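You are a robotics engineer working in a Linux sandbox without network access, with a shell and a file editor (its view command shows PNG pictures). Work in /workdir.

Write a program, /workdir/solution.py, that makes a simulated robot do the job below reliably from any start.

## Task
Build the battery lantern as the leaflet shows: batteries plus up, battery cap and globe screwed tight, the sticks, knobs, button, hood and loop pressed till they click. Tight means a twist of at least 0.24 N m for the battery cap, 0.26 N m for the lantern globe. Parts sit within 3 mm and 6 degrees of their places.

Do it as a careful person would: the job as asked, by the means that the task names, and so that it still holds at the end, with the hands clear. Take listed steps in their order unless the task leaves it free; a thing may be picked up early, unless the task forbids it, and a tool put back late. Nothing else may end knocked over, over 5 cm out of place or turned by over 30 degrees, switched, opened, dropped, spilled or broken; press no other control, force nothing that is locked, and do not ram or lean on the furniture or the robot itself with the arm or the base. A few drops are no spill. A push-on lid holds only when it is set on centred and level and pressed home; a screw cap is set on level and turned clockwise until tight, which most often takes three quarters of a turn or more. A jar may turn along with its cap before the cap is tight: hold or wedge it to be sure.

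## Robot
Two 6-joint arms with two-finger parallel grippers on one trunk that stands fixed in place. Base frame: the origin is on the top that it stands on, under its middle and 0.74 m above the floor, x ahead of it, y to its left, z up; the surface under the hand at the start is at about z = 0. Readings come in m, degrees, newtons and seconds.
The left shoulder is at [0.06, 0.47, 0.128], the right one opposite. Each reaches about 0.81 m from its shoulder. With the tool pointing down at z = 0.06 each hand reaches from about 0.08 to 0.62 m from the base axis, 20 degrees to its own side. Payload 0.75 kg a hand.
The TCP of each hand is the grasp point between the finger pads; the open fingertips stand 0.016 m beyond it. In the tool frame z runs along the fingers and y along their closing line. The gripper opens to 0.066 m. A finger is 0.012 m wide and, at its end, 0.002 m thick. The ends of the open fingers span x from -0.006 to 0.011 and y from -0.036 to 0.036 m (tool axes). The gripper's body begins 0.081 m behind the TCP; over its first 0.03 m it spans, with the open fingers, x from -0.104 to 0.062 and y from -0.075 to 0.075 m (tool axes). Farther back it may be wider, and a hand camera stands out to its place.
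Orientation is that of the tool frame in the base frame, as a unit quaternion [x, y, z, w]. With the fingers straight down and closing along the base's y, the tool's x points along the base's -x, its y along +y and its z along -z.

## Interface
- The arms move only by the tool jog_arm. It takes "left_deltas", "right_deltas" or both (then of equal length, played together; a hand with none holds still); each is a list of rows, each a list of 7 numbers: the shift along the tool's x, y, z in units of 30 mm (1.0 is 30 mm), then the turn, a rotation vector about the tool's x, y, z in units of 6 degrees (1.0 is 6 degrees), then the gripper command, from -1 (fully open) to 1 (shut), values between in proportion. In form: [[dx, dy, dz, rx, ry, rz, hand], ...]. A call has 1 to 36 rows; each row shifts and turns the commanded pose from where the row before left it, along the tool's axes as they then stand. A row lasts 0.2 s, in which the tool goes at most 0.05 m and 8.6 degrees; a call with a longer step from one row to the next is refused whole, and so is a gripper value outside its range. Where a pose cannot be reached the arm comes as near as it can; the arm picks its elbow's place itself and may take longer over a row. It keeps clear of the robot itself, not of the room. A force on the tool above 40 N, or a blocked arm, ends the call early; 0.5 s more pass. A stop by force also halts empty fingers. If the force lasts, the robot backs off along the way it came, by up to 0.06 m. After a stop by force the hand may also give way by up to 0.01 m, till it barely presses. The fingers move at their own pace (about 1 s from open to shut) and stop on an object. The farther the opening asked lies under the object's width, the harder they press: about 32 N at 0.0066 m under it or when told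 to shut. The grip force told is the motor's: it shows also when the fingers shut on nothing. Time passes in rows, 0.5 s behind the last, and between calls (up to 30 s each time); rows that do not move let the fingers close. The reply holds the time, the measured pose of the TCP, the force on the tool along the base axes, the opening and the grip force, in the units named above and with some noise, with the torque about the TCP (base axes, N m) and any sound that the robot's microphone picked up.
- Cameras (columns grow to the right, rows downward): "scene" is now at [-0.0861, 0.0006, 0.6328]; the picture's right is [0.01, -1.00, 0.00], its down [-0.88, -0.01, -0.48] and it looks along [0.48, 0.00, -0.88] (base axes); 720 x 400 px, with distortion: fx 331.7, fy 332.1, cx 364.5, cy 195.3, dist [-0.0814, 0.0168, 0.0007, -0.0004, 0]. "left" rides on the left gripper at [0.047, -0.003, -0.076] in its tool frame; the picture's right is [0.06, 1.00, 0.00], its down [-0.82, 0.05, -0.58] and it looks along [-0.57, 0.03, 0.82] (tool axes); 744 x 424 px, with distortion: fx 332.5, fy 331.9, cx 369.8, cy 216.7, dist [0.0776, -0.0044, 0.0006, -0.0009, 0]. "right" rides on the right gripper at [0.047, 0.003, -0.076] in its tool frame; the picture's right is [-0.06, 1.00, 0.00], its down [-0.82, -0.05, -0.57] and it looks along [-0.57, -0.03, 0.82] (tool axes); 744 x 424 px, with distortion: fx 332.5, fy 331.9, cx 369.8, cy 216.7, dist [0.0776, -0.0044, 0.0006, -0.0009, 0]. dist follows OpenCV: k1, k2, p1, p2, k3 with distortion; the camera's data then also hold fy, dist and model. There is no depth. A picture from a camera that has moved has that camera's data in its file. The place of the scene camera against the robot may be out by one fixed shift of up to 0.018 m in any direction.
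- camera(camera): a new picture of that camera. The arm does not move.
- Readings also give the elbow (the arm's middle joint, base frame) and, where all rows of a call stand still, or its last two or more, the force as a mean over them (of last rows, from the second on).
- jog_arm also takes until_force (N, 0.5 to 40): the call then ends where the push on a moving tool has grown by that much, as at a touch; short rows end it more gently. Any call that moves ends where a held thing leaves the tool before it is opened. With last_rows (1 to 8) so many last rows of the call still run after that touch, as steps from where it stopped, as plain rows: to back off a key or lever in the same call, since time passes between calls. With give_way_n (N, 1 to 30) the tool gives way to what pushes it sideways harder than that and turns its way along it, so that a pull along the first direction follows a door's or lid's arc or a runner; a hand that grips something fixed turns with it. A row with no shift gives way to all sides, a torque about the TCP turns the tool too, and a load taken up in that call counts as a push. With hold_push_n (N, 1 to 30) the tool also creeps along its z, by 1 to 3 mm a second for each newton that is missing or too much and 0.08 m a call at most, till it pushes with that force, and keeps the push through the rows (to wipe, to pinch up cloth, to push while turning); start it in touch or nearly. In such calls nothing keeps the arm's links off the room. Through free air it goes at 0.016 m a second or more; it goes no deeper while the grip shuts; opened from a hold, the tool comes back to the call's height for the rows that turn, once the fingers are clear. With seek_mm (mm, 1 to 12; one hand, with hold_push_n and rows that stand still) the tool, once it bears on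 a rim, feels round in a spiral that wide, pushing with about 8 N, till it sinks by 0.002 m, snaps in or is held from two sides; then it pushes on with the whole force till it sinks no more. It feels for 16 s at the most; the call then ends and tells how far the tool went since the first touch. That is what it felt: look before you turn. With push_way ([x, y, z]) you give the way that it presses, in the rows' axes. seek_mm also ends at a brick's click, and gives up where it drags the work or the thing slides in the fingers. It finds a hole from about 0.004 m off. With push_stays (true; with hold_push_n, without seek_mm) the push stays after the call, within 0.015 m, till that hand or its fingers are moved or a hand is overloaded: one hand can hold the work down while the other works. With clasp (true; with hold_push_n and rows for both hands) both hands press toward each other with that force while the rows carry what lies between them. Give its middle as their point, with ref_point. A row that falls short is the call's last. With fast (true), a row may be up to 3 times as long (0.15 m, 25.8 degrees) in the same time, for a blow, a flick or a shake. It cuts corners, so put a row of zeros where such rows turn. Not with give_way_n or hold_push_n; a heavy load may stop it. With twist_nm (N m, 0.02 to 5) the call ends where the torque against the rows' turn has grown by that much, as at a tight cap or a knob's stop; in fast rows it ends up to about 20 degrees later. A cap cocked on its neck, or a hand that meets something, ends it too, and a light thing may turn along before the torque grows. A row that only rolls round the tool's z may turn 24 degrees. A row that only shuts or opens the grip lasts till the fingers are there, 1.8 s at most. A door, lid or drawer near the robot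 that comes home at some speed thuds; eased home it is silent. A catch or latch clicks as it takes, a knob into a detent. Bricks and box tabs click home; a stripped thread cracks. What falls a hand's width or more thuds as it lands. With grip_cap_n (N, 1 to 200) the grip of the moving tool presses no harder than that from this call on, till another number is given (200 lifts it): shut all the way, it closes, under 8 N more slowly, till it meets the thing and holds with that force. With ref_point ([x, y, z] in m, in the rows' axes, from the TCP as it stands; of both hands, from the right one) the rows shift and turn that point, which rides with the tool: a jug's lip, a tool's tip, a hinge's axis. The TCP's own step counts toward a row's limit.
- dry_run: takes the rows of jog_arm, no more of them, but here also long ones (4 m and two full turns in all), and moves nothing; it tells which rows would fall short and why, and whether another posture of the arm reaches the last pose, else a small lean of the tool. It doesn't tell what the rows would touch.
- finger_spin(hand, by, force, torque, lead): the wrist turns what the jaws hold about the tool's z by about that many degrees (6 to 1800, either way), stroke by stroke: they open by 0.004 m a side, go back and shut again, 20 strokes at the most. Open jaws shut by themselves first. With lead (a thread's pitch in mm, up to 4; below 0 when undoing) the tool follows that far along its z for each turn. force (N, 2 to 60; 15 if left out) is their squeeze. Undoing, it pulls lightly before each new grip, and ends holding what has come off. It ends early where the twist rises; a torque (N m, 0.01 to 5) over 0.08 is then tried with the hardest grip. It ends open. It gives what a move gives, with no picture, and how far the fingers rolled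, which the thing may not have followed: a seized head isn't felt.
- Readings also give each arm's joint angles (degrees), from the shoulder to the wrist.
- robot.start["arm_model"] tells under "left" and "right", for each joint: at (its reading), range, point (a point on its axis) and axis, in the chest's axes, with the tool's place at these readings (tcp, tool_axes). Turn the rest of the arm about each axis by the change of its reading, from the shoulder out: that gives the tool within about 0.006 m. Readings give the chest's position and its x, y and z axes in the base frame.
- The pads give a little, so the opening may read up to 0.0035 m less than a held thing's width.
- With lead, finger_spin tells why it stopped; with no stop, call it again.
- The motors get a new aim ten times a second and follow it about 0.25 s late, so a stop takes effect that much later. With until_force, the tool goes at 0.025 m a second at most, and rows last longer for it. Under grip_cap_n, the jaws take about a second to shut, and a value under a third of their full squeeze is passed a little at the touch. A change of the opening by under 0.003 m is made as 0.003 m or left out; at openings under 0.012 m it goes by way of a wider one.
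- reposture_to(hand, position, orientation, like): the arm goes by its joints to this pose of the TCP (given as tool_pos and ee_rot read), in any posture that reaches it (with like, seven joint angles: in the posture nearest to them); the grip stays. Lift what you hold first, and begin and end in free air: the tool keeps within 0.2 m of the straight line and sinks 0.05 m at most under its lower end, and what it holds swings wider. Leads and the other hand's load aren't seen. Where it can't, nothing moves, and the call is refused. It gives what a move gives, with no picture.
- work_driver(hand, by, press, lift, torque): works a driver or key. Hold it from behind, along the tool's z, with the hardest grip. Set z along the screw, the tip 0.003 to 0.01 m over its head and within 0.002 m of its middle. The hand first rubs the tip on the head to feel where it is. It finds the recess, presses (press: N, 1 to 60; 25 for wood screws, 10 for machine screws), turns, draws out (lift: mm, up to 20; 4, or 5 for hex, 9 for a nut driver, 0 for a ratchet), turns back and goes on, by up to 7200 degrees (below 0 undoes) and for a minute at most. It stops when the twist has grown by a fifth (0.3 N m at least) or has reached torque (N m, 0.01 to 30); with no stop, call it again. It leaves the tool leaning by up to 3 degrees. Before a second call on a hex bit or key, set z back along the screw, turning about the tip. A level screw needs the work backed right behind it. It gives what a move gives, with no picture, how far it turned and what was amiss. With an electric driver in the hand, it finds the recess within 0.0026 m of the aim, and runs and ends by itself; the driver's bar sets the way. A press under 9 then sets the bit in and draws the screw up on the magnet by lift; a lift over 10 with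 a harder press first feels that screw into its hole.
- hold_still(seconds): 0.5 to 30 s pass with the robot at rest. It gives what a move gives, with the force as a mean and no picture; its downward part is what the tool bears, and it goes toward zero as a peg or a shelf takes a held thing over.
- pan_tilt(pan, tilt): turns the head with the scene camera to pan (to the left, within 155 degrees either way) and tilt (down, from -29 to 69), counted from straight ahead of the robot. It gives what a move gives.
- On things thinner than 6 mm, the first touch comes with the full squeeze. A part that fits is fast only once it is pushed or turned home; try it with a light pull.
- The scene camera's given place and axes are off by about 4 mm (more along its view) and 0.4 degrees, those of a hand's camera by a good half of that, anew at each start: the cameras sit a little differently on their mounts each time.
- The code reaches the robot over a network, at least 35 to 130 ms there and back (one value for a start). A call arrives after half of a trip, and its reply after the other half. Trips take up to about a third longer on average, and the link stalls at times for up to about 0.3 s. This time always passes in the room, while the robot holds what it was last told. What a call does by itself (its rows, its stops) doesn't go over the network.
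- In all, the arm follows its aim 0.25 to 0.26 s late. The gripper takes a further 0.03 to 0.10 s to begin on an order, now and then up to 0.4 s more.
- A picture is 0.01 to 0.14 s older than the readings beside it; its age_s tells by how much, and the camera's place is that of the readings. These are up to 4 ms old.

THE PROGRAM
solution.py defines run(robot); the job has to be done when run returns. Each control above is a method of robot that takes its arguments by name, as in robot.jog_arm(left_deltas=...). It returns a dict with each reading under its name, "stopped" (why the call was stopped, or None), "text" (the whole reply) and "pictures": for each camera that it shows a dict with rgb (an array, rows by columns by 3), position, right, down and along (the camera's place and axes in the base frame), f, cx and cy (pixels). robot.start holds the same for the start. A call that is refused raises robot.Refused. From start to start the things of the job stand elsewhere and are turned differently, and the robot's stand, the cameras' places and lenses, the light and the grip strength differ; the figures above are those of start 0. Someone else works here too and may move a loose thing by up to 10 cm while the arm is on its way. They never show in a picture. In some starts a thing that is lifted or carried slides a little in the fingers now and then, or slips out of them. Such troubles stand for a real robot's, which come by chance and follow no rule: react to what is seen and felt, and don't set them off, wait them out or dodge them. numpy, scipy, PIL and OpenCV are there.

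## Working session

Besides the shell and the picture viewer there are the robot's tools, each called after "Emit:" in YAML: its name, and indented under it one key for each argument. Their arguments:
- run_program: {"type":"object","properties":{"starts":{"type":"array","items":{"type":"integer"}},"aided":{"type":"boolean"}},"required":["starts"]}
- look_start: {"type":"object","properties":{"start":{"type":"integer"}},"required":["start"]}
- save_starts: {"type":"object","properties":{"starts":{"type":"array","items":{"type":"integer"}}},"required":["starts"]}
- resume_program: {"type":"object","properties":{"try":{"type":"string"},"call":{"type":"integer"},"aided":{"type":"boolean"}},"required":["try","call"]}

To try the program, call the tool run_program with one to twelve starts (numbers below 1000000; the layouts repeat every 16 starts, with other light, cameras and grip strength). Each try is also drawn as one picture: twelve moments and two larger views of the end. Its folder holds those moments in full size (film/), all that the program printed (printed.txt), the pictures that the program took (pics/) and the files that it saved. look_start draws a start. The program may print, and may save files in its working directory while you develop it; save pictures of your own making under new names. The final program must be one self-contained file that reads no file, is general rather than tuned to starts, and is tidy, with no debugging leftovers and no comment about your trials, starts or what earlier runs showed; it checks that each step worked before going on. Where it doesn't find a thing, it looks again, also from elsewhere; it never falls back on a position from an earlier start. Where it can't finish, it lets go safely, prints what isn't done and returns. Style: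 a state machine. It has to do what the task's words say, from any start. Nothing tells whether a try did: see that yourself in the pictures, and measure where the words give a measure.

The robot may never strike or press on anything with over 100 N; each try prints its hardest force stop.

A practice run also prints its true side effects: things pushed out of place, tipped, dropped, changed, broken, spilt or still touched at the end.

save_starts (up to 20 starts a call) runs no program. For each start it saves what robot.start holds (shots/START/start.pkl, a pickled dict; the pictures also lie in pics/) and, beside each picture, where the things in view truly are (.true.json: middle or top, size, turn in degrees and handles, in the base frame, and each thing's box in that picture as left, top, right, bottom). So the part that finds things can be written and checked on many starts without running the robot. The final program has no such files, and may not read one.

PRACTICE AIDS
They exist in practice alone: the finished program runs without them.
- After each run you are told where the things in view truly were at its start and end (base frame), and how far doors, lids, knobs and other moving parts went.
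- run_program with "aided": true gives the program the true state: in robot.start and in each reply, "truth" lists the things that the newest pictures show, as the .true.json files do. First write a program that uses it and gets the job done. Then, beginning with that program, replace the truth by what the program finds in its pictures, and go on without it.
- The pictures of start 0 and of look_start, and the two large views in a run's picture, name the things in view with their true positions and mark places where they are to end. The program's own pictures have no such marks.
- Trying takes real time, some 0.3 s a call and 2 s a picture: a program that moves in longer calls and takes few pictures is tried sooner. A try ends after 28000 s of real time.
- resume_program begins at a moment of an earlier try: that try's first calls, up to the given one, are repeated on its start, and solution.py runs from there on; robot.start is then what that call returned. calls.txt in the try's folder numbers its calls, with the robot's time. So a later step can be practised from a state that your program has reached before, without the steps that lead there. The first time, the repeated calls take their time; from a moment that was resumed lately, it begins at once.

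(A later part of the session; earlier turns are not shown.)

```bash
cd /workdir && cat src/h_scene.py src/e_space.py
```

```text
# ---------------------------------------------------------------- the table

def rod(start, end, radius):
    return Shape().tube(0, radius / MM, 0, np.linalg.norm(end - start) / MM).placed(pose(swing(UP, unit(end - start)), start))


def body_screens(arms, looking=None):
    """The solids of the robot that may hide the table; of the arm that looks, only its base."""
    screens = rod(0 * UP, 0.02 * UP, 0.064) + rod(0 * UP, MAST_TOP, 0.036)
    for arm in arms:
        floor = arm.chain.shoulder * [1, 1, 0]
        screens += rod(floor - 0.01 * UP, floor + 0.015 * UP, 0.112) + rod(floor, floor + 0.17 * UP, 0.08)
        screens += rod(floor + [0, 0, 0.03], floor + [-0.22, 0, 0.03], 0.075)
        if arm is not looking:
            elbow, wrist, tool = arm.chain.links(arm.joints)
            screens += rod(arm.chain.shoulder, elbow, 0.06) + rod(elbow, wrist, 0.06)
            screens += Shape().hull(hand_points(0.066) / MM, -10).placed(tool)
    return screens


MAST_TOP = np.array([-0.2, 0, 0.5])
NEST_BOARD = (np.array([0.0, 0]), (0.075, 0.065), 0.006)
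FOOT_TOP = (np.array([0.0, 0]), (0.052, 0.04), 0.0193)
RACK_BOARD = (np.array([-0.022, 0]), (0.046, 0.08), 0.01)


class Table:
    """What is known of the things on the table. The frames of fitted parts are relative to the foot."""

    def __init__(self, arms):
        self.arms = arms
        self.foot = self.rack = None
        self.leaflets, self.clutter = [], []
        self.loose, self.fitted, self.phantoms = [], [], []

    def has(self, kind):
        return [part for part in self.fitted if part.kind is kind]

    def frame_of(self, kind):
        return self.foot if kind is FOOT else self.foot @ self.has(kind)[-1].frame

    def lantern_shape(self, origin):
        """The lantern as far as it is built, in the axes of a frame."""
        foot = inverse(origin) @ self.foot
        shape = Shape().join(foot_shape(bare=not self.has(CAP)), foot)
        for part in self.fitted:
            shape.join(part.kind.shape, foot @ part.frame, edges=part.kind is not BATTERY or not self.has(CAP))
        return shape

    def shift(self, shift):
        """Moves all that the head has seen, once the place of its camera is better known."""
        self.foot, self.rack = (frame if frame is None else shifted(frame, shift) for frame in (self.foot, self.rack))
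        self.leaflets = [(shifted(frame, shift), half) for frame, half in self.leaflets]
        self.clutter = [(middle + shift, radius) for middle, radius in self.clutter]
        for part in self.loose:
            part.frame = shifted(part.frame, shift)

    def boards(self):
        """Frame, half size and height of the boards that things can stand on."""
        return [(frame @ pose(None, [*middle, 0]), half, height)
                for frame, (middle, half, height) in ((self.foot, NEST_BOARD), (self.foot, FOOT_TOP), (self.rack, RACK_BOARD)) if frame is not None]

    def floor(self, point):
        return max([0] + [height for frame, half, height in self.boards() if (abs(apply(inverse(frame), point)[:2]) < half).all()])

    def blocks(self, but=None):
        neck = self.foot @ pose(None, [*NECK * MM, 0])
        blocks = [Block(self.foot, 0.011, 0, 0.0195, (0.045, 0.033)), Block(neck, 0.029, 0, 0.042), Block(neck, 0.025, 0, 0.054),
                  Block(np.eye(4), 0.06, 0, 0.03), Block(pose(swing(UP, unit(MAST_TOP))), 0.04, 0, 0.7)]
        blocks += [Block(frame, 0, 0, height, half) for frame, half, height in self.boards()]
        blocks += [Block(frame @ pose(turn([0, lean, 0]), [behind, 0, 0]), 0, 0, 0.305, (0.03, half + 0.004))
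                   for frame, half in self.leaflets for behind, lean in ((0.025, 0.3), (0.17, -0.3))]
        blocks += [Block(pose(None, [0.6, side, 0]), 0, 0, 0.3, (0.25, 0.27)) for side in (-1, 1)]
        blocks += [Block(pose(None, middle), radius, 0, 0.036) for middle, radius in self.clutter]
        if self.rack is not None:
            blocks += [Block(self.rack @ pose(None, [*np.array(at) * MM, 0]), radius, 0, height)
                       for places, radius, height in ((HOLDERS, 0.009, 0.02), (WELLS, 0.011, 0.032)) for at in places]
        for arm in self.arms:
            base = pose(None, arm.chain.shoulder * [1, 1, 0])
            blocks += [Block(base, 0.08, 0, 0.17), Block(base, 0.105, 0, 0.012)]
        for kind, frame in [(part.kind, self.foot @ part.frame) for part in self.fitted] + [(part.kind, part.frame) for part in self.loose if part is not but]:
            blocks += [Block(frame, *section) for section in kind.profile]
        return blocks

    def screens(self):
        """The solids of the leaflets and the lantern."""
        screens = []
        for frame, half in self.leaflets:
            screens += Shape().hull([np.add(corner, [0, y, 0]) / MM for corner in (0, LEAFLET_TOP, [0.19, 0, 0]) for y in (-half, half)], -4).placed(frame)
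        for part in self.fitted:
            for radius, low, high in part.kind.profile / MM:
                screens += Shape().tube(0, radius, low, high, skin=-4).placed(self.foot @ part.frame)
        return screens

    def chart(self, view, looking=None, with_foot=False, **window):
        """A view's chart without the robot and the fixed things."""
        chart = Chart(view, view.screens + body_screens(self.arms, looking) + self.screens(), **window)
        chart.blank(FOOT.sketch[with_foot:], self.foot, 0 if with_foot else 3)
        if self.rack is not None:
            chart.blank(RACK.sketch[len(HOLDERS):], self.rack)
        return chart

    def find_leaflets(self, view):
        """Finds the leaflets; one that stands to a side is taken to go on where it is out of view."""
        self.leaflets = []
        for frame, half in Chart(view, [], half=(0.5, 1.2), steepness=0.3).leaflets():
            more = np.sign(frame[1, 3]) * (abs(frame[1, 3]) > 0.4) * 0.2
            self.leaflets.append((frame @ pose(None, [0, more, 0]), half + abs(more)))

    def furnish(self, view):
        """Finds the leaflets, the rack and the sticks in it."""
        self.find_leaflets(view)
        chart = self.chart(view)
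        for rack in chart.candidates(RACK)[:1]:
            if rack.score > 0.45:
                self.rack = rack.frame
                self.loose = [Part(STICK, rack.frame @ pose(None, np.array([*at, 11]) * MM)) for at in HOLDERS]

    def lacking(self, kind):
        return kind.count - sum(part.kind is kind for part in self.loose + self.fitted)

    def groundings(self, kind, frame, eye):
        """A frame on the table moved along the line of sight onto each board that it may stand on, the highest first."""
        middle = apply(frame, kind.middle)
        way = (eye - middle) / (eye[2] - middle[2])
        heights = sorted((height for _, _, height in self.boards() if self.floor(middle + way * height) >= height), reverse=True)
        return [shifted(frame, way * height) for height in heights + [0] if self.floor(middle + way * height) <= height] or [frame]

    def grounded(self, part, eye):
        part.frame = self.groundings(part.kind, part.frame, eye)[0]
        return part

    def track(self, chart, slack, but=None):
        """Follows the known parts in a chart and blanks them; returns those that should show and do not."""
        gone = []
        for part in sorted(self.loose, key=lambda part: (-part.middle[2], -part.kind.radius)):
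            if part is not but:
                seen = chart.match(part.kind, part.frame, 0.014)
                if seen.score > 0.5 and np.linalg.norm(seen.middle - part.middle) > slack:
                    part.frame = seen.frame
                if seen.score < 0.3 and part.plain and chart.shows(part) > 0.8:
                    gone.append(part)
                else:
                    chart.blank(part.kind.sketch, seen.frame if seen.score > 0.3 else part.frame)
        return gone

    def discover(self, chart, phantoms, weakest):
        """Adds the parts that are lacking and show in a chart: the plain ones first, and the large before the small."""
        for least in (0.62, weakest):
            for kind in KINDS:
                for part in chart.candidates(kind, self.lacking(kind)) if self.lacking(kind) > 0 else []:
                    if self.lacking(kind) > 0 and min(part.score, chart.match(kind, part.frame, 0.004).score) > least and not self.haunted(part, phantoms):
                        chart.blank(kind.sketch, part.frame)
                        self.loose.append(self.grounded(part, chart.eye))

    def survey(self, view):
        """Brings everything up to date from the head's view."""
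        chart = self.chart(view)
        chart.crop()
        gone = self.track(chart, 0.009)
        self.loose = [part for part in self.loose if part not in gone]
        self.discover(chart, self.phantoms, 0.4)
        self.clutter = [(middle, radius) for middle, radius in chart.spots()
                        if all(np.linalg.norm((part.middle - middle)[:2]) > radius + part.kind.radius + 0.015 for part in self.loose)]

    @staticmethod
    def haunted(part, phantoms):
        """How many times a part like this one was wrongly believed to be there."""
        return sum(other.kind is part.kind and np.linalg.norm(other.middle - part.middle) < 0.025 for other in phantoms)

    def reject(self, part):
        """Forgets a part that a close look did not find; its troubles count how often that happened there."""
        self.loose.remove(part)
        part.troubles = 1 + self.haunted(part, self.phantoms)
        self.phantoms.append(part)

    def solids(self, but=None):
        return [solid for part in self.loose if part is not but for solid in part.kind.shape.placed(part.frame)]

    def any_rest(self, kind, point, view):
        """The best fit of a part that shows near a point, in whichever way it may rest or lean there."""
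        reach = int(view.focal[0] * (0.3 * kind.radius + 0.3 * kind.height) / np.linalg.norm(point - view.eye)) + 6
        fits = []
        for rest, _ in kind.rests:
            spot = point + (view.eye - point) * (apply(rest, kind.middle)[2] - point[2]) / (view.eye[2] - point[2])
            for frame in pose(None, spot * [1, 1, 0]) @ kind.placings(rest):
                for frame in self.groundings(kind, frame, view.eye):
                    fits.append(Fit(kind.shape, view, frame, resting_spread(Part(kind, frame), 8), search=reach, scales=(5, 4, 3, 2, 1.5, 1, 1)))
        fits = sorted(fits, key=lambda fit: -fit.merit)[:3]
        fits = [Fit(kind.shape, view, fit.frame, resting_spread(Part(kind, fit.frame), 3)) for fit in fits]
        leaning = [Fit(kind.shape, view, fit.frame, spread(4, 10), scales=(6, 5, 4, 3, 2, 1.5, 1, 1)) for fit in fits]
        return max(fits + leaning, key=lambda fit: fit.merit - 0.1 * (fit in leaning))

    def hunt(self, kind, view, arm, spot):
        """Adds a part of the kind if its edges show in a hand's view, however it has fallen, on the table or on the foot."""
        chart = self.chart(view, arm, with_foot=True, middle=spot, half=(0.2, 0.2))
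        self.track(chart, np.inf)
        view.screens = view.screens + self.solids() + self.lantern_shape(np.eye(4)).solids
        points = [chart.place(cell, 0.01) for cell in chart.seeds(kind, 3)] + [middle + 0.02 * UP for middle, _ in chart.spots()][:4]
        for fit in sorted((self.any_rest(kind, point, view) for point in points), key=lambda fit: -fit.merit):
            part = Part(kind, fit.frame)
            note("hunt", fit.quality, fit.count, part.middle, fit.frame[2, 2])
            if fit.merit > kind.sharpness + 0.08 and not self.haunted(part, self.phantoms):
                self.loose.append(part)
                return

    def confirm(self, part, view, arm, fallen):
        """Sets a part's frame by its edges in a hand's view; tells whether it is there."""
        kind, chart = part.kind, self.chart(view, arm, middle=part.middle, half=(0.24, 0.24))
        self.track(chart, 0, part)
        view.screens = view.screens + self.solids(part)
        twins = [other.middle for other in self.loose if other.kind is kind and other is not part]
        guesses = [(part, 8, 25)] + [(self.grounded(seen, view.eye), 3, 0) for seen in chart.candidates(kind)[:2]
                                     if seen.score > 0.34 and all(np.linalg.norm(seen.middle - middle) > 0.02 for middle in twins)]
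        best = max((Fit(kind.shape, view, guess.frame @ pose(turn(UP * roll * DEG)), resting_spread(guess, across), search=reach)
                    for guess, across, reach in guesses for roll in ((0, 16, -16) if kind is LOOP else (0,))), key=lambda fit: fit.quality)
        note("confirm", best.quality, best.count, best.frame[2, 2])
        if fallen or best.quality < kind.sharpness + 0.07:
            for guess, _, _ in guesses[:2]:
                other = self.any_rest(kind, guess.middle, view)
                note("other", other.quality, other.count, other.frame[2, 2])
                best = other if other.merit > max(best.merit, kind.sharpness) + 0.08 else best
        if best.quality > kind.sharpness:
            part.frame = right_way_round(kind, best.frame, view)
        return best.quality > kind.sharpness


def goldenness(view, frame):
    """How yellow a picture is where a lying battery's plus end would be."""
    axis = apply(frame, np.linspace(0.038, 0.047, 8)[:, None] * UP)
    aside = unit(np.cross(view.eye - axis[0], frame[:3, 2]))
    skin = axis[:, None] + np.linspace(-3, 3, 5)[:, None] * MM * aside + 6 * MM * np.cross(frame[:3, 2], aside)
    return np.median(np.log(view.colours(view.project(skin.reshape(-1, 3))) + 12) @ [-1, 2, -1])


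def right_way_round(kind, frame, view):
    """The frame of a lying battery or of a knob, turned end for end if its golden end or its hole shows that it must be."""
    facing = unit(view.eye - frame[:3, 3]) @ frame[:3, 2]
    reverse = frame @ pose(turn([np.pi, 0, 0]), UP * (0.036 if kind is BATTERY else kind.height))
    if kind is BATTERY and abs(frame[2, 2]) < 0.7 and abs(facing) < 0.7 and goldenness(view, reverse) > goldenness(view, frame):
        return Fit(kind.shape, view, reverse, resting_spread(Part(kind, reverse), 3)).frame
    if kind in KNOBS and abs(facing) > 0.6:
        top_seen, hole_seen = (frame, reverse) if facing > 0 else (reverse, frame)
        hole = Fit(KNOB_HOLE, view, top_seen, spread(0.4, 0.5), scales=(1.5, 1, 1))
        note("hole", hole.quality, hole.count, facing)
        if hole.count > 12:
            return hole_seen if hole.quality > 0.5 else top_seen
    return frame


def resting_spread(part, across):
    """How far a part may be from where it is thought to rest."""
    return spread([across, across, 1.5], [4, 4, 10] if part.kind is LOOP else [1, 1, 10] if part.lying else [0.4, 0.4, 20])


def grip_spread(tool, frame, slide, tip):
    """How far a part may have slid, tipped and rolled between the pads."""
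    pads, closing, axis = apply(tool, PAD), tool[:3, 1], frame[:3, 2]
    changes = [np.r_[way * size * MM, 0, 0, 0] for way, size in zip(tool[:3, :3].T, (slide, 0.3, slide / 2))]
    changes += [np.r_[np.cross(way, frame[:3, 3] - point), way] * angle * DEG
                for way, point, angle in ((closing, pads, tip), (axis, frame[:3, 3], 10), (np.cross(closing, axis), pads, 0.7))]
    return np.transpose(changes) @ changes

# ---------------------------------------------------------------- free space

class Block:
    """An obstacle: a box with rounded upright edges, or a cylinder."""

    def __init__(self, frame, radius, low, high, half=(0, 0)):
        self.back, self.radius, self.low, self.high, self.half = inverse(frame), radius, low, high, np.array(half)

    def distance(self, points):
        local = apply(self.back, points)
        beyond = np.maximum(abs(local[..., :2]) - self.half, 0)
        flat = np.hypot(beyond[..., 0], beyond[..., 1]) - self.radius
        tall = np.maximum(self.low - local[..., 2], local[..., 2] - self.high)
        return np.where((flat > 0) & (tall > 0), np.hypot(flat, tall), np.maximum(flat, tall))


def carried(tools, points):
    """Points of the tool's frame for an array of tool frames."""
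    return points @ np.swapaxes(tools[..., :3, :3], -1, -2) + tools[..., None, :3, 3]


def clearance(points, blocks, far=0.04):
    """The distance from each point of some clouds to the nearest block, up to `far`."""
    middles = points.mean(1)
    extents = np.linalg.norm(points - middles[:, None], axis=2).max(1)
    least = np.full(points.shape[:2], far)
    for block in blocks:
        near = np.flatnonzero(block.distance(middles) < extents + far)
        if len(near):
            least[near] = np.minimum(least[near], block.distance(points[near]))
    return least


def comfortable(arm, joints):
    """Which postures are well within the joints' ranges and away from the stretched elbow and the straight wrist."""
    low, high = arm.chain.limits.T + np.array([[8], [-8]]) * DEG
    low[[2, 3, 4]], high[3] = (arm.chain.crook + 22 * DEG, -130 * DEG, 14 * DEG), 130 * DEG
    return ((joints > low) & (joints < high)).all(-1)


def gaps(arm, joints, points, blocks):
    """The clearance of each of the hand's points, and of the forearm, from blocks and table, for an array of postures."""
    elbow, wrist, tools = arm.chain.links(joints)
    forearm = wrist[:, None] + np.linspace(0, 0.6, 4)[:, None] * (elbow - wrist)[:, None]
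    skin = carried(tools, points)
    return np.c_[np.minimum(clearance(skin, blocks), skin[..., 2]), clearance(forearm, blocks, 0.08) - 0.04]


def room(arm, joints, points, blocks):
    return gaps(arm, joints, points, blocks).min(1)


def strain(arm, joints, points, blocks):
    """How awkward each posture is, by its reach, its twist and its nearness to obstacles; infinite where it is impossible."""
    costs = np.full(len(joints), np.inf)
    able = np.flatnonzero(comfortable(arm, joints))
    if len(able):
        joints = joints[able]
        wanted = np.r_[np.interp(-points[:, 2], [-0.01, 0.07], [0.008, 0.025]), [0.03] * 4]
        share = gaps(arm, joints, points, blocks) / wanted
        costs[able] = (4 * np.sort(np.maximum(1 - share, 0) ** 2)[:, -12:].mean(1) + 4 * np.maximum(1 - share.min(1), 0) ** 2
                       + 0.1 * joints[:, 5] ** 2 + (np.maximum(60 * DEG - joints[:, 2], 0) / (25 * DEG)) ** 2)
        costs[able[share.min(1) < 0.12]] = np.inf
    return costs


def raised(arm, joints, height, reach=np.inf):
    """The posture with the tool at least at a height, and the wrist drawn in to a reach or as far as that height takes."""
    tool = arm.chain.forward(joints)
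    tool[2, 3] = max(tool[2, 3], height)
    wrist = tool[:3, 3] - arm.chain.hand * tool[:3, 2] - arm.chain.shoulder
    radius, most = np.linalg.norm(wrist[:2]), min(reach, np.sqrt(max(0.575 ** 2 - wrist[2] ** 2, 0.05)))
    tool[:2, 3] += wrist[:2] / radius * (np.clip(radius, 0.22, most) - radius)
    return arm.chain.backward(tool)


def detours(arm, start, goal):
    """Lists of postures between two others, the low and short ones first."""
    yield []
    levels = arm.chain.forward(np.array([start, goal]))[:, 2, 3]
    for height in (0.06, 0.09, 0.12, 0.15, 0.19, 0.23, 0.29):
        first, last = ([raised(arm, joints, level) for level in (low + 0.035, height) if low < level <= height]
                       for joints, low in zip((start, goal), levels))
        yield first + last[::-1]
        for reach in (0.38, 0.27) if abs(goal - start)[0] > 0.25 else ():
            yield first + [raised(arm, joints, height, reach) for joints in (start, goal)] + last[::-1]


def route(arm, goal, points, blocks, margin=0.022):
    """Joint angles that lead to the goal by the roomiest way found, or None if there is no clear way.

    Where an end has little room, the way may rise from it, but it has to gain room as it goes aside or turns.
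    """
    start, chance = arm.joints, np.random.default_rng(0)
    ends = room(arm, np.array([start, goal]), points, blocks) - 2 * MM

    def judged(vias):
        """How far a way falls short of the room that is wanted, and of the room that is needed; and the way."""
        corners = [start, *vias, goal]
        if vias and not comfortable(arm, np.array(vias)).all():
            return np.inf, np.inf, vias
        dense = np.vstack([np.linspace(a, b, int(abs(b - a) @ [30, 30, 20, 12, 12, 6]) + 2) for a, b in zip(corners, corners[1:])])
        tools = arm.chain.forward(dense)
        changes = tools[:, None] - tools[[0, -1]]
        aside = np.linalg.norm(changes[..., :2, 3], axis=2) + 0.03 * np.linalg.norm(changes[..., :3, :3], axis=(2, 3))
        wanted, spare = (ends + 0.3 * aside).min(1), room(arm, dense, points, blocks)
        return (np.minimum(wanted, margin) - spare).max(), (np.minimum(wanted - 4 * MM, 0.4 * margin) - spare).max(), vias

    best = np.inf, np.inf, []
    for vias in detours(arm, start, goal):
        if best[0] > 1 * MM:
            best = min(best, judged(vias), key=lambda way: way[0] + 0.5 * MM * len(way[2]))
    for _ in range(400):
        if best[0] > 4 * MM:
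            corners = [start, *best[2], goal]
            index, new = chance.integers(1, len(corners)), chance.random() < 0.3
            if new or index == len(corners) - 1:
                corners.insert(index, corners[index - 1] + chance.random() * (corners[index] - corners[index - 1]))
            corners[index] = corners[index] + chance.normal(0, [1, 1, 1, 1, 1, 2]) * chance.choice([0.03, 0.1, 0.3])
            best = min(best, judged(corners[1:-1]), key=lambda way: way[0] + 1 * MM * len(way[2]))
    if best[0] > 0.004: note("route short", best[0], best[1])
    return best[2] + [goal] if best[1] < 0 else None


def efforts(arm, tools, opening, blocks, lift, slant=0.06):
    """How awkward each of an array of tool frames is, if it is also to be left straight upward and the fingers close level."""
    above = tools.copy()
    above[..., 2, 3] += lift
    tilts = np.arccos(np.clip(-tools[..., 2, 2], -1, 1))
    points = hand_points(opening)
    able = (tilts < 82 * DEG) & (abs(tools[..., 2, 1]) < slant)
    able[able] = (tools[able][:, 2, :3] @ points.T).min(1) + tools[able][:, 2, 3] > 0
    able[able] = comfortable(arm, arm.joints_for(above[able]))
    costs = np.full(tilts.shape, np.inf)
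    stretch = np.maximum(50 * DEG - arm.joints_for(above[able])[:, 2], 0) / (8 * DEG)
    costs[able] = strain(arm, arm.joints_for(tools[able]), points, blocks) + stretch ** 2 + (tilts[able] / (25 * DEG)) ** 2
    return costs
```

```bash
cd /workdir && cat src/b_models.py src/c_arm.py src/d_motion.py
```

```text
# ---------------------------------------------------------------- the hand and the parts

NECK = np.array([16.1, 0])
PINS = {"black knob": (-40.1, 28.2), "red button": (-40.1, 0), "white knob": (-40.1, -28.2)}
THIRDS = np.array([[np.cos(angle), np.sin(angle)] for angle in np.array([0, 120, 240]) * DEG])
TUBES = NECK + 15 * THIRDS
SOCKETS = 12.5 * THIRDS
PAD = np.array([2.7, 0, 12]) * MM
DOWN = np.diag([-1.0, 1, -1])

# Sections of one finger in the tool's frame: z, least and greatest x, inner and outer y from the fingertip's face.
FINGER = np.array([[16, -2, 7.8, 0, 2.1], [6, -5.6, 11.4, 1, 7], [-8, -10.7, 16.4, 2.4, 13],
                   [-30, -18.7, 24.3, 4.6, 22], [-48, -29, 31, 4.6, 28], [-68, -26, 26, 4.6, 28]])
PALM = np.array([(x, y, z) for x in (-28, 0, 24) for y in range(-76, 77, 19) for z in (-68, -100)]
                + [(x, y, z) for x, z in ((36, -76), (48, -69), (60, -82)) for y in (-8, 8)]
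                + [(x, y, z) for x, z in ((-45, -108), (-68, -92), (-90, -82), (-111, -122), (-83, -140)) for y in (-22, 0, 22)]
                + [(x, y, z) for x in (-35, 35) for y in (-40, 40) for z in (-140, -190, -235)])


def finger_corners(width, sections=FINGER):
    return [[(x, side * (width / 2 + y), z) for z, *sizes in sections for x in sizes[:2] for y in sizes[2:]]
            for side in (-1, 1)]


def hand_points(width):
    """Points on the hand's skin for an opening, in metres."""
    sections = np.vstack([FINGER, (FINGER[1:] + FINGER[:-1]) / 2])
    return np.vstack([*finger_corners(width / MM, sections), PALM]) * MM


def finger_shape(width):
    shape = Shape(DARK)
    for side in (-1, 1):
        for *ends, count in (((14.27, 15.8, -16), (7.82, 2.08, 15.91), 40), ((6, -0.04, 15.91), (-2, -0.06, 15.91), 14),
                             ((-2, -0.06, 15.91), (-18.68, 4.6, -30), 40)):
            start, end = [(x, side * (width / 2 + y), z) for x, y, z in ends][::side]
            shape.edge(start, end, count, (1, 0, -1), half=0)
    return shape


def finger_screens(width, tool):
    shape = Shape()
    for corners in finger_corners(width / MM, FINGER[[0, 2, 3]]) + finger_corners(width / MM, FINGER[3:]):
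        shape.hull(corners, -0.7)
    return shape.placed(tool)


def foot_shape(bare=True):
    """The foot on its board; bare while the battery tubes still show."""
    shape, long, wide, corner, top = Shape(GREEN), 56, 44, 11.7, 19.3
    for side in (-1, 1):
        shape.edge([side * long, -side * (wide - corner), top], [side * long, side * (wide - corner), top], 24, (side, 0, 1), 1, crease=0)
        shape.edge([side * (long - corner), side * wide, top], [-side * (long - corner), side * wide, top], 30, (0, side, 1), 1, crease=0)
    for quarter, (a, b) in enumerate([(1, 1), (-1, 1), (-1, -1), (1, -1)]):
        at, arc = (a * (long - corner), b * (wide - corner)), (90 * quarter, 90 * quarter + 90)
        shape.paint(GREEN).rim(corner, top, 6, at, 1, crease=0, arc=arc).wall(corner, 7, top - 1, 3, at, (a, b, 0), 45)
        shape.rim(corner, 6, 6, at, facing=-45, arc=arc).paint(PALE).rim(3.24, 6.37, 20, (a * 69.1, b * 59.1))
    shape.hull([(a * (long - u), b * (wide - v), z) for a in (-1, 1) for b in (-1, 1) for z in (6, top - 0.5) for u, v in ((0.5, 7), (7, 0.5))])
    shape.paint(GREEN).wall(29.1, top, 36, 8, NECK).tube(23, 29.1, 0, 36, NECK).tube(23, 25, 0, 54, NECK)
    for at in PINS.values():
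        shape.paint(STEEL).rim(2.67, 28.5, 12, at, 0.4).tube(0, 2.67, 0, 28.5, at)
    if bare:
        shape.paint(GREEN).rim(23, 54, 60, NECK, facing=135, step=DARK)
        for at in TUBES:
            shape.paint(LIGHT).rim(9.75, 53.4, 20, at).rim(8.55, 53.4, 20, at, facing=135, step=DARK).tube(8.55, 9.75, 0, 53.4, at)
    return shape


def knob_shape(tint, radius):
    return (Shape(tint).rim(radius, 14.8, 40, fillet=1.2, crease=0.3, step=LIGHT).rim(radius, 0, 40, facing=-45, fillet=0.3)
            .wall(radius, 1, 13, 8).tube(0, radius, 0, 14.4))


KNOB_HOLE = Shape(DARK).rim(4.4, 15, 24, facing=90, half=0)


def battery_shape():
    return (Shape(BLUE).rim(6.9, 0, 24, facing=-45, fillet=0.5).wall(6.9, 1, 35, 20).rim(6.9, 36, 24, facing=0, half=0, step=YELLOW)
            .paint(ANY).wall(6.9, 37, 48, 5).paint((-0.5, -0.4, 1.2)).rim(6.9, 49, 24, fillet=0.6, crease=0.5).tube(0, 6.9, 0, 49))


def stick_shape():
    return (Shape(YELLOW).rim(5.87, 66, 24, fillet=1.5, crease=0).wall(5.87, 18, 64, 24).rim(5.87, 16.9, 20, facing=0, half=0)
            .tube(0, 5.87, 16.9, 65.4).paint(PALE).wall(6.8, 8.7, 16.9, 4).rim(6.8, 8.7, 24, facing=-45).tube(0, 6.8, 8.7, 16.9))


def ring_shape():
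    return (Shape(ORANGE).rim(29, 8, 60, fillet=0.5, crease=0.3, step=LIGHT).rim(29, 0, 60, facing=-45, fillet=0.5).wall(29, 1, 7, 3)
            .rim(25, 8, 60, facing=135, fillet=0.5, crease=0.3, step=DARK).rim(25, 0, 60, facing=-135, fillet=0.5).tube(25, 29, 0, 8))


def reflector_shape():
    return (Shape((-0.5, -0.2, 1.2)).rim(22, 9.5, 60, facing=35, half=35).paint(ANY).rim(6.05, 20, 20, fillet=0.6)
            .wall(6.05, 14, 19, 3).rim(22, 0, 40, facing=-45).rim(20.4, 0, 30, facing=-90, half=0).tube(0, 22, 0, 9.5).tube(0, 6.05, 0, 19.7))


def cap_shape():
    shape = (Shape(DARK).rim(29, 0, 60, facing=-45, fillet=0.5).wall(29, 1, 27.5, 10).rim(29, 28.5, 60, fillet=0.5, crease=0.3, step=LIGHT)
             .rim(24, 44.5, 60, fillet=0.5, crease=0.3, step=LIGHT).rim(22, 44.5, 60, facing=135, crease=0.5, step=DARK)
             .tube(0, 29, 0, 28.5).tube(22, 24, 0, 44.5).tube(0, 24, 0, 35.5))
    for at in SOCKETS:
        shape.paint(LIGHT).rim(6.64, 44.6, 24, at).rim(4, 44.6, 16, at, facing=135, step=DARK).tube(0, 6.64, 0, 44.6, at)
    return shape.paint(ANY).rim(27.1, 0, 40, facing=-90, half=0)


def hood_shape():
    return (Shape(GREEN).rim(35.6, 9.9, 80, facing=35, half=35, crease=0.2, step=LIGHT).rim(35.6, 7, 80, facing=-45)
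            .rim(14.8, 29, 40, fillet=0.6, step=LIGHT).rim(14.8, 18, 40, facing=35, half=0, step=DARK)
            .paint(DARK).wall(14.8, 18, 28, 4).wall(3.85, 29, 36, 3).rim(3.85, 29, 14, half=0)
            .paint(ANY).rim(3.85, 37, 16, fillet=0.6, step=LIGHT).tube(0, 35.6, 7, 9.9).tube(0, 14.8, 0, 29).tube(0, 3.85, 0, 37))


def globe_shape():
    return (Shape(GREEN).rim(28.2, 0, 60, facing=-45, crease=0).wall(28.2, 1, 11, 5).rim(28.2, 11.8, 60, step=(0.7, -1.4, 0.7))
            .rim(26.6, 0, 60, facing=-135, crease=0).tube(26.6, 28.2, 0, 11.8)
            .paint(PALE).wall(27.6, 13, 87, 20).wall(25, 13, 87, 20).rim(27.6, 87.5, 60))


BOW = pose(turn([0, np.pi / 2, 0]), [0, 0, 25.5 * MM])


def loop_shape():
    bow, corners = Shape(DARK).tube(11, 14.6, -1.3, 1.3), circle(13, 0, 12)
    for start, end in zip(corners, np.roll(corners, 1, 0)):
        bow.sweep(np.linspace(start, end, 9)[1::2], unit(end - start), UP, 2.1, 180, 0)
    return (Shape(DARK).rim(8.8, 0, 30, facing=-45, fillet=0.4, crease=0).wall(8.8, 1, 11.5, 8).rim(8.8, 12, 30, fillet=0.6, crease=0)
            .tube(0, 8.8, 0, 12).join(bow, BOW))


# How surfaces differ from the table: the logarithms of red by green and of green by blue, and half that of green.
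TONES = {"black": (-0.12, -0.26, -0.47), "white": (-0.19, -0.32, 0.17), "red": (0.75, -0.1, -0.45), "green": (-0.62, -0.01, -0.11),
         "blue": (-0.25, -0.62, -0.32), "gold": (-0.02, 0.05, -0.04), "steel": (-0.12, -0.36, 0.05), "orange": (0.35, 0.32, -0.19),
         "yellow": (-0.04, 0.72, 0.06), "glass": (-0.16, -0.29, 0.05), "paper": (-0.22, -0.34, 0.24)}


def circle(radius, height, count=16):
    angles = np.arange(count) * 2 * np.pi / count
    return np.c_[radius * np.cos(angles), radius * np.sin(angles), np.full(count, height)]


def drum(tone, radius, low, high, at=(0, 0)):
    """A convex patch of one tone for the sketch of a part."""
    return [(tone, (np.vstack([circle(radius, low), circle(radius, high)]) + [*at, 0]) * MM)]


def hoop(tone, inner, outer, low, high, frame=np.eye(4)):
    corners = np.stack([circle(radius, z) for radius in (inner, outer) for z in (low, high)], 1) * MM
    return [(tone, apply(frame, np.vstack([corners[index - 1], corners[index]]))) for index in range(len(corners))]


def resting(tilt, height, doubt=0):
    """The frame of a part at rest over the origin, with its top tipped toward x, and how unusual that rest is."""
    return pose(turn([0, tilt * DEG, 0]), [0, 0, height * MM]), doubt


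FALLEN = 1
UPRIGHT = (-55, -45, -30, -20, -10, 0, 10, 20, 30, 38, 45, 55)
SIDEWAYS = (-115, -100, -90, -75, -65, 60, 65, 70, 80, 90, 100, 115)
ALL_ROUND = (*UPRIGHT, *SIDEWAYS, -150, -135, -125, 120, 125, 135, 150)


class Kind:
    """A kind of part, upright with its origin at the bottom.

    The profile lists radius, bottom and top of its sections, and the rests are the ways it can stand or lie; those marked
    FALLEN come only after a mishap, and are told from the others by their edges alone. The fingers
    take it where it is `width` wide, with their pads `level` over its bottom and `aside` from its axis, at one of the pitches.
    Its sharpness is the least share of its edges that must be found in a picture.
    """

    def __init__(self, name, shape, sketch, profile, rests, width, level, aside=0, count=1, sharpness=0.58, pitches=ALL_ROUND):
        self.name, self.shape, self.sketch, self.profile, self.count = name, shape, sketch, np.array(profile) * MM, count
        self.width, self.level, self.aside, self.opening = width * MM, level * MM, aside * MM, min(width + 14, 66) * MM
        self.pitches, self.sharpness = np.array(pitches) * DEG, sharpness
        self.radius, self.height = self.profile[:, 0].max(), self.profile[:, 2].max()
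        self.middle = UP * self.height / 2
        self.rests = [resting(*rest) for rest in rests]
        self.points = np.vstack([circle(radius, z, 12) for radius, *ends in self.profile for z in ends])

    def placings(self, rest):
        """Frames of a rest with the part's middle over the origin, turned in every way that looks different."""
        turns = 12 if self in (FOOT, RACK, LOOP) or abs(rest[2, 2]) < 0.95 else 4 if self is CAP else 1
        return spins(turns) @ shifted(rest, -apply(rest, self.middle) * [1, 1, 0])

    def grasp(self, pitch):
        """The tool's frame in the part's frame, closing along y and pitched away from the part's top."""
        rotation = turn([0, pitch, 0]) @ DOWN
        return pose(rotation, [0, self.aside, self.level] - rotation @ PAD)


def knob_kind(name, tint, tone, radius):
    return Kind(name, knob_shape(tint, radius), drum(tone, radius, 0, 15), [(radius, 0, 15)],
                [(0, 0), (90, radius, FALLEN)], 2 * radius, 9)


KNOBS = [knob_kind("black knob", DARK, "black", 9.55), knob_kind("red button", RED, "red", 7.35),
         knob_kind("white knob", PALE, "white", 9.55)]
BATTERY = Kind("battery", battery_shape(), drum("blue", 7, 0, 36) + drum("gold", 7, 36, 49) + drum("steel", 7, 49, 50),
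               [(7, 0, 50)], [(0, 0), (90, 7, 0.04), (180, 50, FALLEN)], 14, 42, count=3, sharpness=0.45)
CAP = Kind("battery cap", cap_shape(), drum("black", 29, 0, 28.5) + drum("black", 24, 28.5, 44.5)
           + sum((drum("white", 6.6, 44.5, 44.6, at) for at in SOCKETS), []), [(29, 0, 28.5), (24, 28.5, 44.6)],
           [(0, 0), (90, 29, FALLEN), (107.3, 36.2, FALLEN), (180, 44.6, FALLEN)], 58, 18)
RING = Kind("seal ring", ring_shape(), hoop("orange", 25, 29, 0, 8), [(29, 0, 8)], [(0, 0)], 4, 8, 27, pitches=UPRIGHT)
STICK = Kind("led stick", stick_shape(), drum("yellow", 5.9, 17, 66) + drum("steel", 6.8, 8.7, 17),
             [(2, 0, 8.7), (6.8, 8.7, 17), (5.9, 17, 66)], [(0, 1), (90, 7, 0.1)], 11.8, 58, count=3)
REFLECTOR = Kind("reflector cap", reflector_shape(), drum("steel", 22, 0, 9.5) + drum("steel", 6, 9.5, 20),
                 [(22, 0, 9.5), (6, 9.5, 20)], [(0, 0), (180, 20, FALLEN)], 44, 6.5)
GLOBE = Kind("globe", globe_shape(), drum("glass", 27.5, 11, 88) + hoop("green", 25.5, 28.3, 0, 11),
             [(28.2, 0, 88)], [(90.4, 28.2), (0, 0, FALLEN), (180, 88, FALLEN)], 55.2, 64, sharpness=0.35)
HOOD = Kind("hood", hood_shape(), drum("green", 35.6, 7, 10) + drum("green", 14.8, 10, 29),
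            [(26, 0, 7), (35.6, 7, 10), (25, 10, 14), (14.8, 14, 29), (3.9, 29, 37)], [(0, 0)], 29.6, 24.5, pitches=UPRIGHT)
LOOP = Kind("carry loop", loop_shape(), drum("black", 8.8, 0, 12) + hoop("black", 11, 15, -2, 2, BOW),
            [(8.8, 0, 12), (15.1, 20, 30), (8, 30, 40.5)], [(100.5, 10.3), (0, 0, 0.2)], 17.6, 8, pitches=SIDEWAYS)
FOOT = Kind("foot", foot_shape(), [("green", np.array([(x, y, z) for x in (-55, 55) for y in (-43, 43) for z in (6, 19)]) * MM)]
            + drum("green", 28, 19, 54, NECK) + drum("black", 23, 54, 54.1, NECK), [(60, 0, 54)], [(0, 0)], 0, 0)
HOLDERS = [(0, y) for y in (-48, 0, 48)]
WELLS = [(-44, y) for y in (-48, 0, 48)]
RACK = Kind("rack", None, sum([drum("yellow", 5.9, 28, 77, at) for at in HOLDERS] + [drum("black", 9, 10, 20, at) for at in HOLDERS]
                              + [drum("black", 11, 10, 31.5, at) for at in WELLS], []), [(7, 20, 90)], [(0, 0)], 0, 0)
KINDS = (STICK, HOOD, GLOBE, CAP, RING, REFLECTOR, LOOP, BATTERY, *KNOBS)

# ---------------------------------------------------------------- the arms

def about(axis, angles):
    """Rotations about the y (1) or z (2) axis by an array of angles."""
    first, second = (2, 0) if axis == 1 else (0, 1)
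    result = np.zeros(np.shape(angles) + (3, 3))
    result[..., axis, axis] = 1
    result[..., first, first] = result[..., second, second] = np.cos(angles)
    result[..., second, first], result[..., first, second] = np.sin(angles), -np.sin(angles)
    return result


class Chain:
    """The kinematics of one arm. Joints: waist, shoulder, elbow, forearm roll, wrist pitch, wrist roll."""

    def __init__(self, start, side):
        model = start["arm_model"][side]
        points = np.array(model["point"]) + start["chest position"]
        self.shoulder, elbow, wrist = points[1], points[3], points[5]
        tool = np.array(model["tcp"]) + start["chest position"]
        self.upper, self.fore, self.hand = (np.linalg.norm(b - a) for a, b in
                                            ((self.shoulder, elbow), (elbow, wrist), (wrist, tool)))
        outward = np.cross(model["axis"][1], UP)
        self.crook = np.arctan2((elbow - self.shoulder) @ outward, elbow[2] - self.shoulder[2]) - model["at"][1] * DEG
        self.limits = np.array(model["range"])[[0, 1, 3, 4, 5, 6]] * DEG

    def links(self, joints):
        """Elbow, wrist and the tool's frame for an array of joint angles."""
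        q = np.moveaxis(np.asarray(joints), -1, 0)
        waist = about(2, q[0])
        elbow = self.shoulder + self.upper * (waist @ about(1, q[1] + self.crook))[..., 2]
        forearm = waist @ about(1, q[1] + q[2])
        wrist = elbow + self.fore * forearm[..., 2]
        tool = np.zeros(q.shape[1:] + (4, 4))
        tool[..., :3, :3] = forearm @ about(2, q[3]) @ about(1, q[4]) @ about(2, q[5])
        tool[..., :3, 3], tool[..., 3, 3] = wrist + self.hand * tool[..., :3, 2], 1
        return elbow, wrist, tool

    def forward(self, joints):
        return self.links(joints)[2]

    def backward(self, tools):
        """Joint angles for an array of tool frames; nan where the arm is too short."""
        reach = tools[..., :3, 3] - self.hand * tools[..., :3, 2] - self.shoulder
        distance = np.linalg.norm(reach, axis=-1)
        with np.errstate(invalid="ignore"):
            bend = np.arccos((distance ** 2 - self.upper ** 2 - self.fore ** 2) / (2 * self.upper * self.fore))
        waist = np.arctan2(reach[..., 1], reach[..., 0])
        lean = np.arccos(reach[..., 2] / distance) - np.arctan2(self.fore * np.sin(bend), self.upper + self.fore * np.cos(bend))
        rest = np.swapaxes(about(2, waist) @ about(1, lean + bend), -1, -2) @ tools[..., :3, :3]
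        return np.stack([waist, lean - self.crook, bend + self.crook, np.arctan2(rest[..., 1, 2], rest[..., 0, 2]),
                         np.arccos(np.clip(rest[..., 2, 2], -1, 1)), np.arctan2(rest[..., 2, 1], -rest[..., 2, 0])], -1)

    def jacobian(self, joints):
        here = self.forward(joints)
        return np.array([change_between(self.forward(joints + step * 1e-6), here) for step in np.eye(6)]).T / 1e-6

    def weight(self, joints):
        """The lever of the arm's own weight about each joint, in metres."""
        elbow, wrist, tool = self.links(np.asarray(joints)[..., None, :] + np.eye(7, 6, -1) * 1e-6)
        heights = (elbow[..., 2] + wrist[..., 2] + tool[..., 2, 3]) / 2
        return (heights[..., :1] - heights[..., 1:]) / 1e-6

class Setback(Exception):
    """Something did not go as planned."""


class Overload(Setback):
    """The force on the tool, or a blocked arm, has ended a move."""


class Link:
    """The robot's controls, with the newest readings and the number of clicks heard, less those that came undone."""

    def __init__(self, robot):
        self.robot, self.state, self.clicks = robot, robot.start, 0

    def call(self, control, **arguments):
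        self.state = getattr(self.robot, control)(**arguments)
        for sound in re.findall("snap|click|pop", " ".join(re.findall("heard:.*", self.state["text"]))):
            self.clicks += -1 if sound == "pop" else 1
        return self.state

    def view(self, camera):
        return View(self.robot.camera(camera=camera)["pictures"][camera])


class Arm:
    """One arm with soft joints. Motor angles are as read; joint angles and tool frames are the true ones, as far as the
    flaws are known: an offset for each joint, and the sag of shoulder, elbow and wrist under the arm's weight.
    """

    PLAY = np.array([0.22, 0.65, 0.45, 0.15, 0.15, 0.3]) * DEG
    DROOP = np.array([0, 0.4, -0.2, 0, 0.1, 0]) * DEG
    FINE = np.array([0.05, 0.12, 0.12, 0.1, 0.1, 0.3]) * DEG
    STIFFNESS = np.array([92, 330, 260, 49, 86, 30])

    def __init__(self, link, side):
        self.link, self.side = link, side
        self.chain = Chain(link.state, side)
        self.flaws = np.zeros(9)
        self.mount = self.told_mount = inverse(self.read_tool) @ View(link.state["pictures"][side]).frame
        self.pictures = 1
        self.grip = 1 - self.width / 0.033
        self.forget()

    def read(self, name):
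        return np.array(self.link.state[f"{self.side}_{name}"], float)

    @property
    def width(self):
        return min(float(self.read("width")), 0.066)

    @property
    def read_tool(self):
        return pose(Rotation.from_quat(self.read("ee_rot")).as_matrix(), self.read("tool_pos"))

    @property
    def motors(self):
        return self.chain.backward(self.read_tool)

    @property
    def joints(self):
        return self.motors + self.bend(self.motors, self.flaws)

    @property
    def tool(self):
        return self.chain.forward(self.joints)

    def bend(self, motors, flaws):
        return flaws[:6] + self.chain.weight(motors) * np.r_[0, flaws[6:9], flaws[8], 0]

    def tool_at(self, motors, flaws):
        return self.chain.forward(motors + self.bend(motors, flaws))

    def motors_for(self, joints):
        return joints - self.bend(joints - self.flaws[:6], self.flaws)

    def joints_for(self, tools):
        return self.chain.backward(tools)

    def look(self):
        """A picture of the hand's camera, placed by the calibrated arm and screened by its fingers."""
        view = self.link.view(self.side)
        self.pictures += 1
        self.told_mount = nudged(self.told_mount, change_between(inverse(self.read_tool) @ view.frame, self.told_mount) / self.pictures)
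        view.motors = self.chain.backward(view.frame @ inverse(self.told_mount))
        view.tool = self.tool_at(view.motors, self.flaws)
        view.frame, view.screens = view.tool @ self.mount, finger_screens(self.width, view.tool)
        return view

    def forget(self):
        """Takes the command to be where the arm is."""
        self.aim, self.droop = self.motors, self.DROOP.copy()

    def jog(self, rows):
        """Sends rows; tells whether the command went all the way."""
        reply = self.link.call("jog_arm", **{f"{self.side}_deltas": rows})
        short = "out of reach" in reply["text"]
        if reply["stopped"] or short:
            self.forget()
        if reply["stopped"]:
            raise (Setback if "left the tool" in reply["stopped"] else Overload)(reply["stopped"])
        return not short

    def rows(self, aims, pace):
        """The rows that lead the command through the given motor angles."""
        passed = [self.aim]
        for aim in aims:
            frames = self.chain.forward(np.linspace(passed[-1], aim, 9))
            steps = np.array([change_between(after, before) for before, after in zip(frames, frames[1:])])
            count = 8 * (np.linalg.norm(steps.reshape(8, 2, 3), axis=2) / [0.047, 8.2 * DEG]).max() / pace
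            passed += list(np.linspace(passed[-1], aim, max(1, int(np.ceil(count))) + 1)[1:])
        frames = self.chain.forward(np.array(passed))
        steps = [inverse(before) @ after for before, after in zip(frames, frames[1:])]
        return [[*(step[:3, 3] / 0.03).tolist(), *(turn_of(step[:3, :3]) / (6 * DEG)).tolist(), self.grip] for step in steps]

    def reaches(self, path):
        """Whether the robot would follow the way through some joint angles."""
        reply = self.link.robot.dry_run(**{f"{self.side}_deltas": self.rows(self.motors_for(np.array(path)), 3)[:36]})
        return not any("fall short" in name for name in reply)

    def send(self, aims, pace):
        """Leads the command through motor angles; tells whether it got there."""
        rows = self.rows(aims, pace)
        if not all(self.jog(rows[first:first + 36]) for first in range(0, len(rows), 36)):
            return False
        self.aim = aims[-1]
        return True

    def follow(self, path, pace=1.0, learn=0.7):
        """Goes through joint angles, leading each joint by its play, and rests in the middle of the play."""
        if np.isnan(path).any():
            raise Setback("the way leads out of reach")
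        goal, aims, ways = self.motors, [], np.zeros(6)
        for motors in self.motors_for(np.array(path)):
            moving = abs(motors - goal) > self.FINE
            ways, goal = np.where(moving, np.sign(motors - goal), ways), np.where(moving, motors, goal)
            aims.append(goal + ways * self.PLAY - self.droop)
        if self.send(aims + [aims[-1], goal - self.droop], pace):
            self.droop += learn * (self.motors - goal)
            if abs(self.droop - self.DROOP).max() > 2.5 * DEG:
                note("rebased", self.droop / DEG)
                self.aim, self.droop = self.aim + self.droop - self.DROOP, self.DROOP.copy()

    def line(self, goal, step=0.015):
        """Joint angles along the straight way to a tool frame."""
        here = self.tool
        change = change_between(goal, here)
        count = int(np.linalg.norm(change[:3]) / step + np.linalg.norm(change[3:]) / 0.15) + 1
        return self.joints_for(np.array([nudged(here, change * (index + 1) / count) for index in range(count)]))

    def slide(self, goal, pace=0.5, touching=False):
        self.follow(self.line(goal), pace, 0 if touching else 0.7)

    def rise(self, height):
        """Goes straight up, as far as that keeps the elbow bent."""
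        path = self.line(shifted(self.tool, UP * height), 0.008)
        path = path[path[:, 2] > self.chain.crook + 12 * DEG]
        if len(path):
            self.follow(path, 0.5)

    def settle(self, goal, across=0.8 * MM, along=1.5 * MM, point=PAD, tries=6):
        """Corrects the tool's place until a point of the tool is near enough to where it should be."""
        for _ in range(tries):
            miss = apply(self.tool, point) - apply(goal, point)
            if np.linalg.norm(miss[:2]) < across and abs(miss[2]) < along:
                return
            self.follow([self.joints_for(goal)])

    def lower(self, goal, point=PAD, stride=2.5 * MM):
        """Goes down to a tool frame in strides, each aimed anew; tells whether it got there without meeting anything."""
        free, stalls = self.read("force")[2], 0
        height = apply(self.tool, point)[2] - apply(goal, point)[2]
        while height > 0.7 * MM and stalls < 3:
            droop = self.droop.copy()
            self.follow([self.joints_for(shifted(goal, UP * max(height - stride, 0)))])
            before, height = height, apply(self.tool, point)[2] - apply(goal, point)[2]
            stalls = stalls + 1 if before - height < 0.4 * MM else 0
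            note("   v", show(change_between(self.tool @ pose(None, point), goal @ pose(None, point)))[:3], self.read("force"))
            if self.read("force")[2] > free + 3.5:
                self.droop = droop
                return False
        return stalls < 3

    def seek(self, force):
        """Feels round for a hole under the held part, and pushes it in."""
        self.link.call("jog_arm", **{f"{self.side}_deltas": [[0] * 6 + [self.grip]] * 3}, hold_push_n=force, seek_mm=4,
                       push_way=(-self.read_tool[2, :3]).tolist())
        self.forget()

    def untangle(self, joints):
        """Goes to a posture by the robot's own means if the elbow or the wrist has folded over."""
        if abs(self.read("joint angles")[[0, 1, 3, 4, 5, 6]] * DEG - self.motors).max() > 8 * DEG:
            tool = self.chain.forward(joints)
            self.link.call("reposture_to", hand=self.side, position=tool[:3, 3].tolist(), like=np.insert(joints / DEG, 2, 0).tolist(),
                           orientation=Rotation.from_matrix(tool[:3, :3]).as_quat().tolist())
            self.forget()

    def open_to(self, width):
        self.grip = float(np.clip(1 - width / 0.033, -1, 1))
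        self.jog([[0] * 6 + [self.grip]])

    def press(self, goal, force, point=PAD):
        """Aims so far beyond a tool frame that the joints' springs give a force at a point; tells whether the robot bore it."""
        joints = self.joints_for(goal)
        torques = self.chain.jacobian(joints).T @ np.r_[force, np.cross(goal[:3, :3] @ point, force)]
        wind = torques / self.STIFFNESS
        try:
            return self.send([self.motors_for(joints) + wind + np.clip(2 * wind, -self.PLAY, self.PLAY) - self.droop] * 2, 0.15)
        except Overload:
            return False
```

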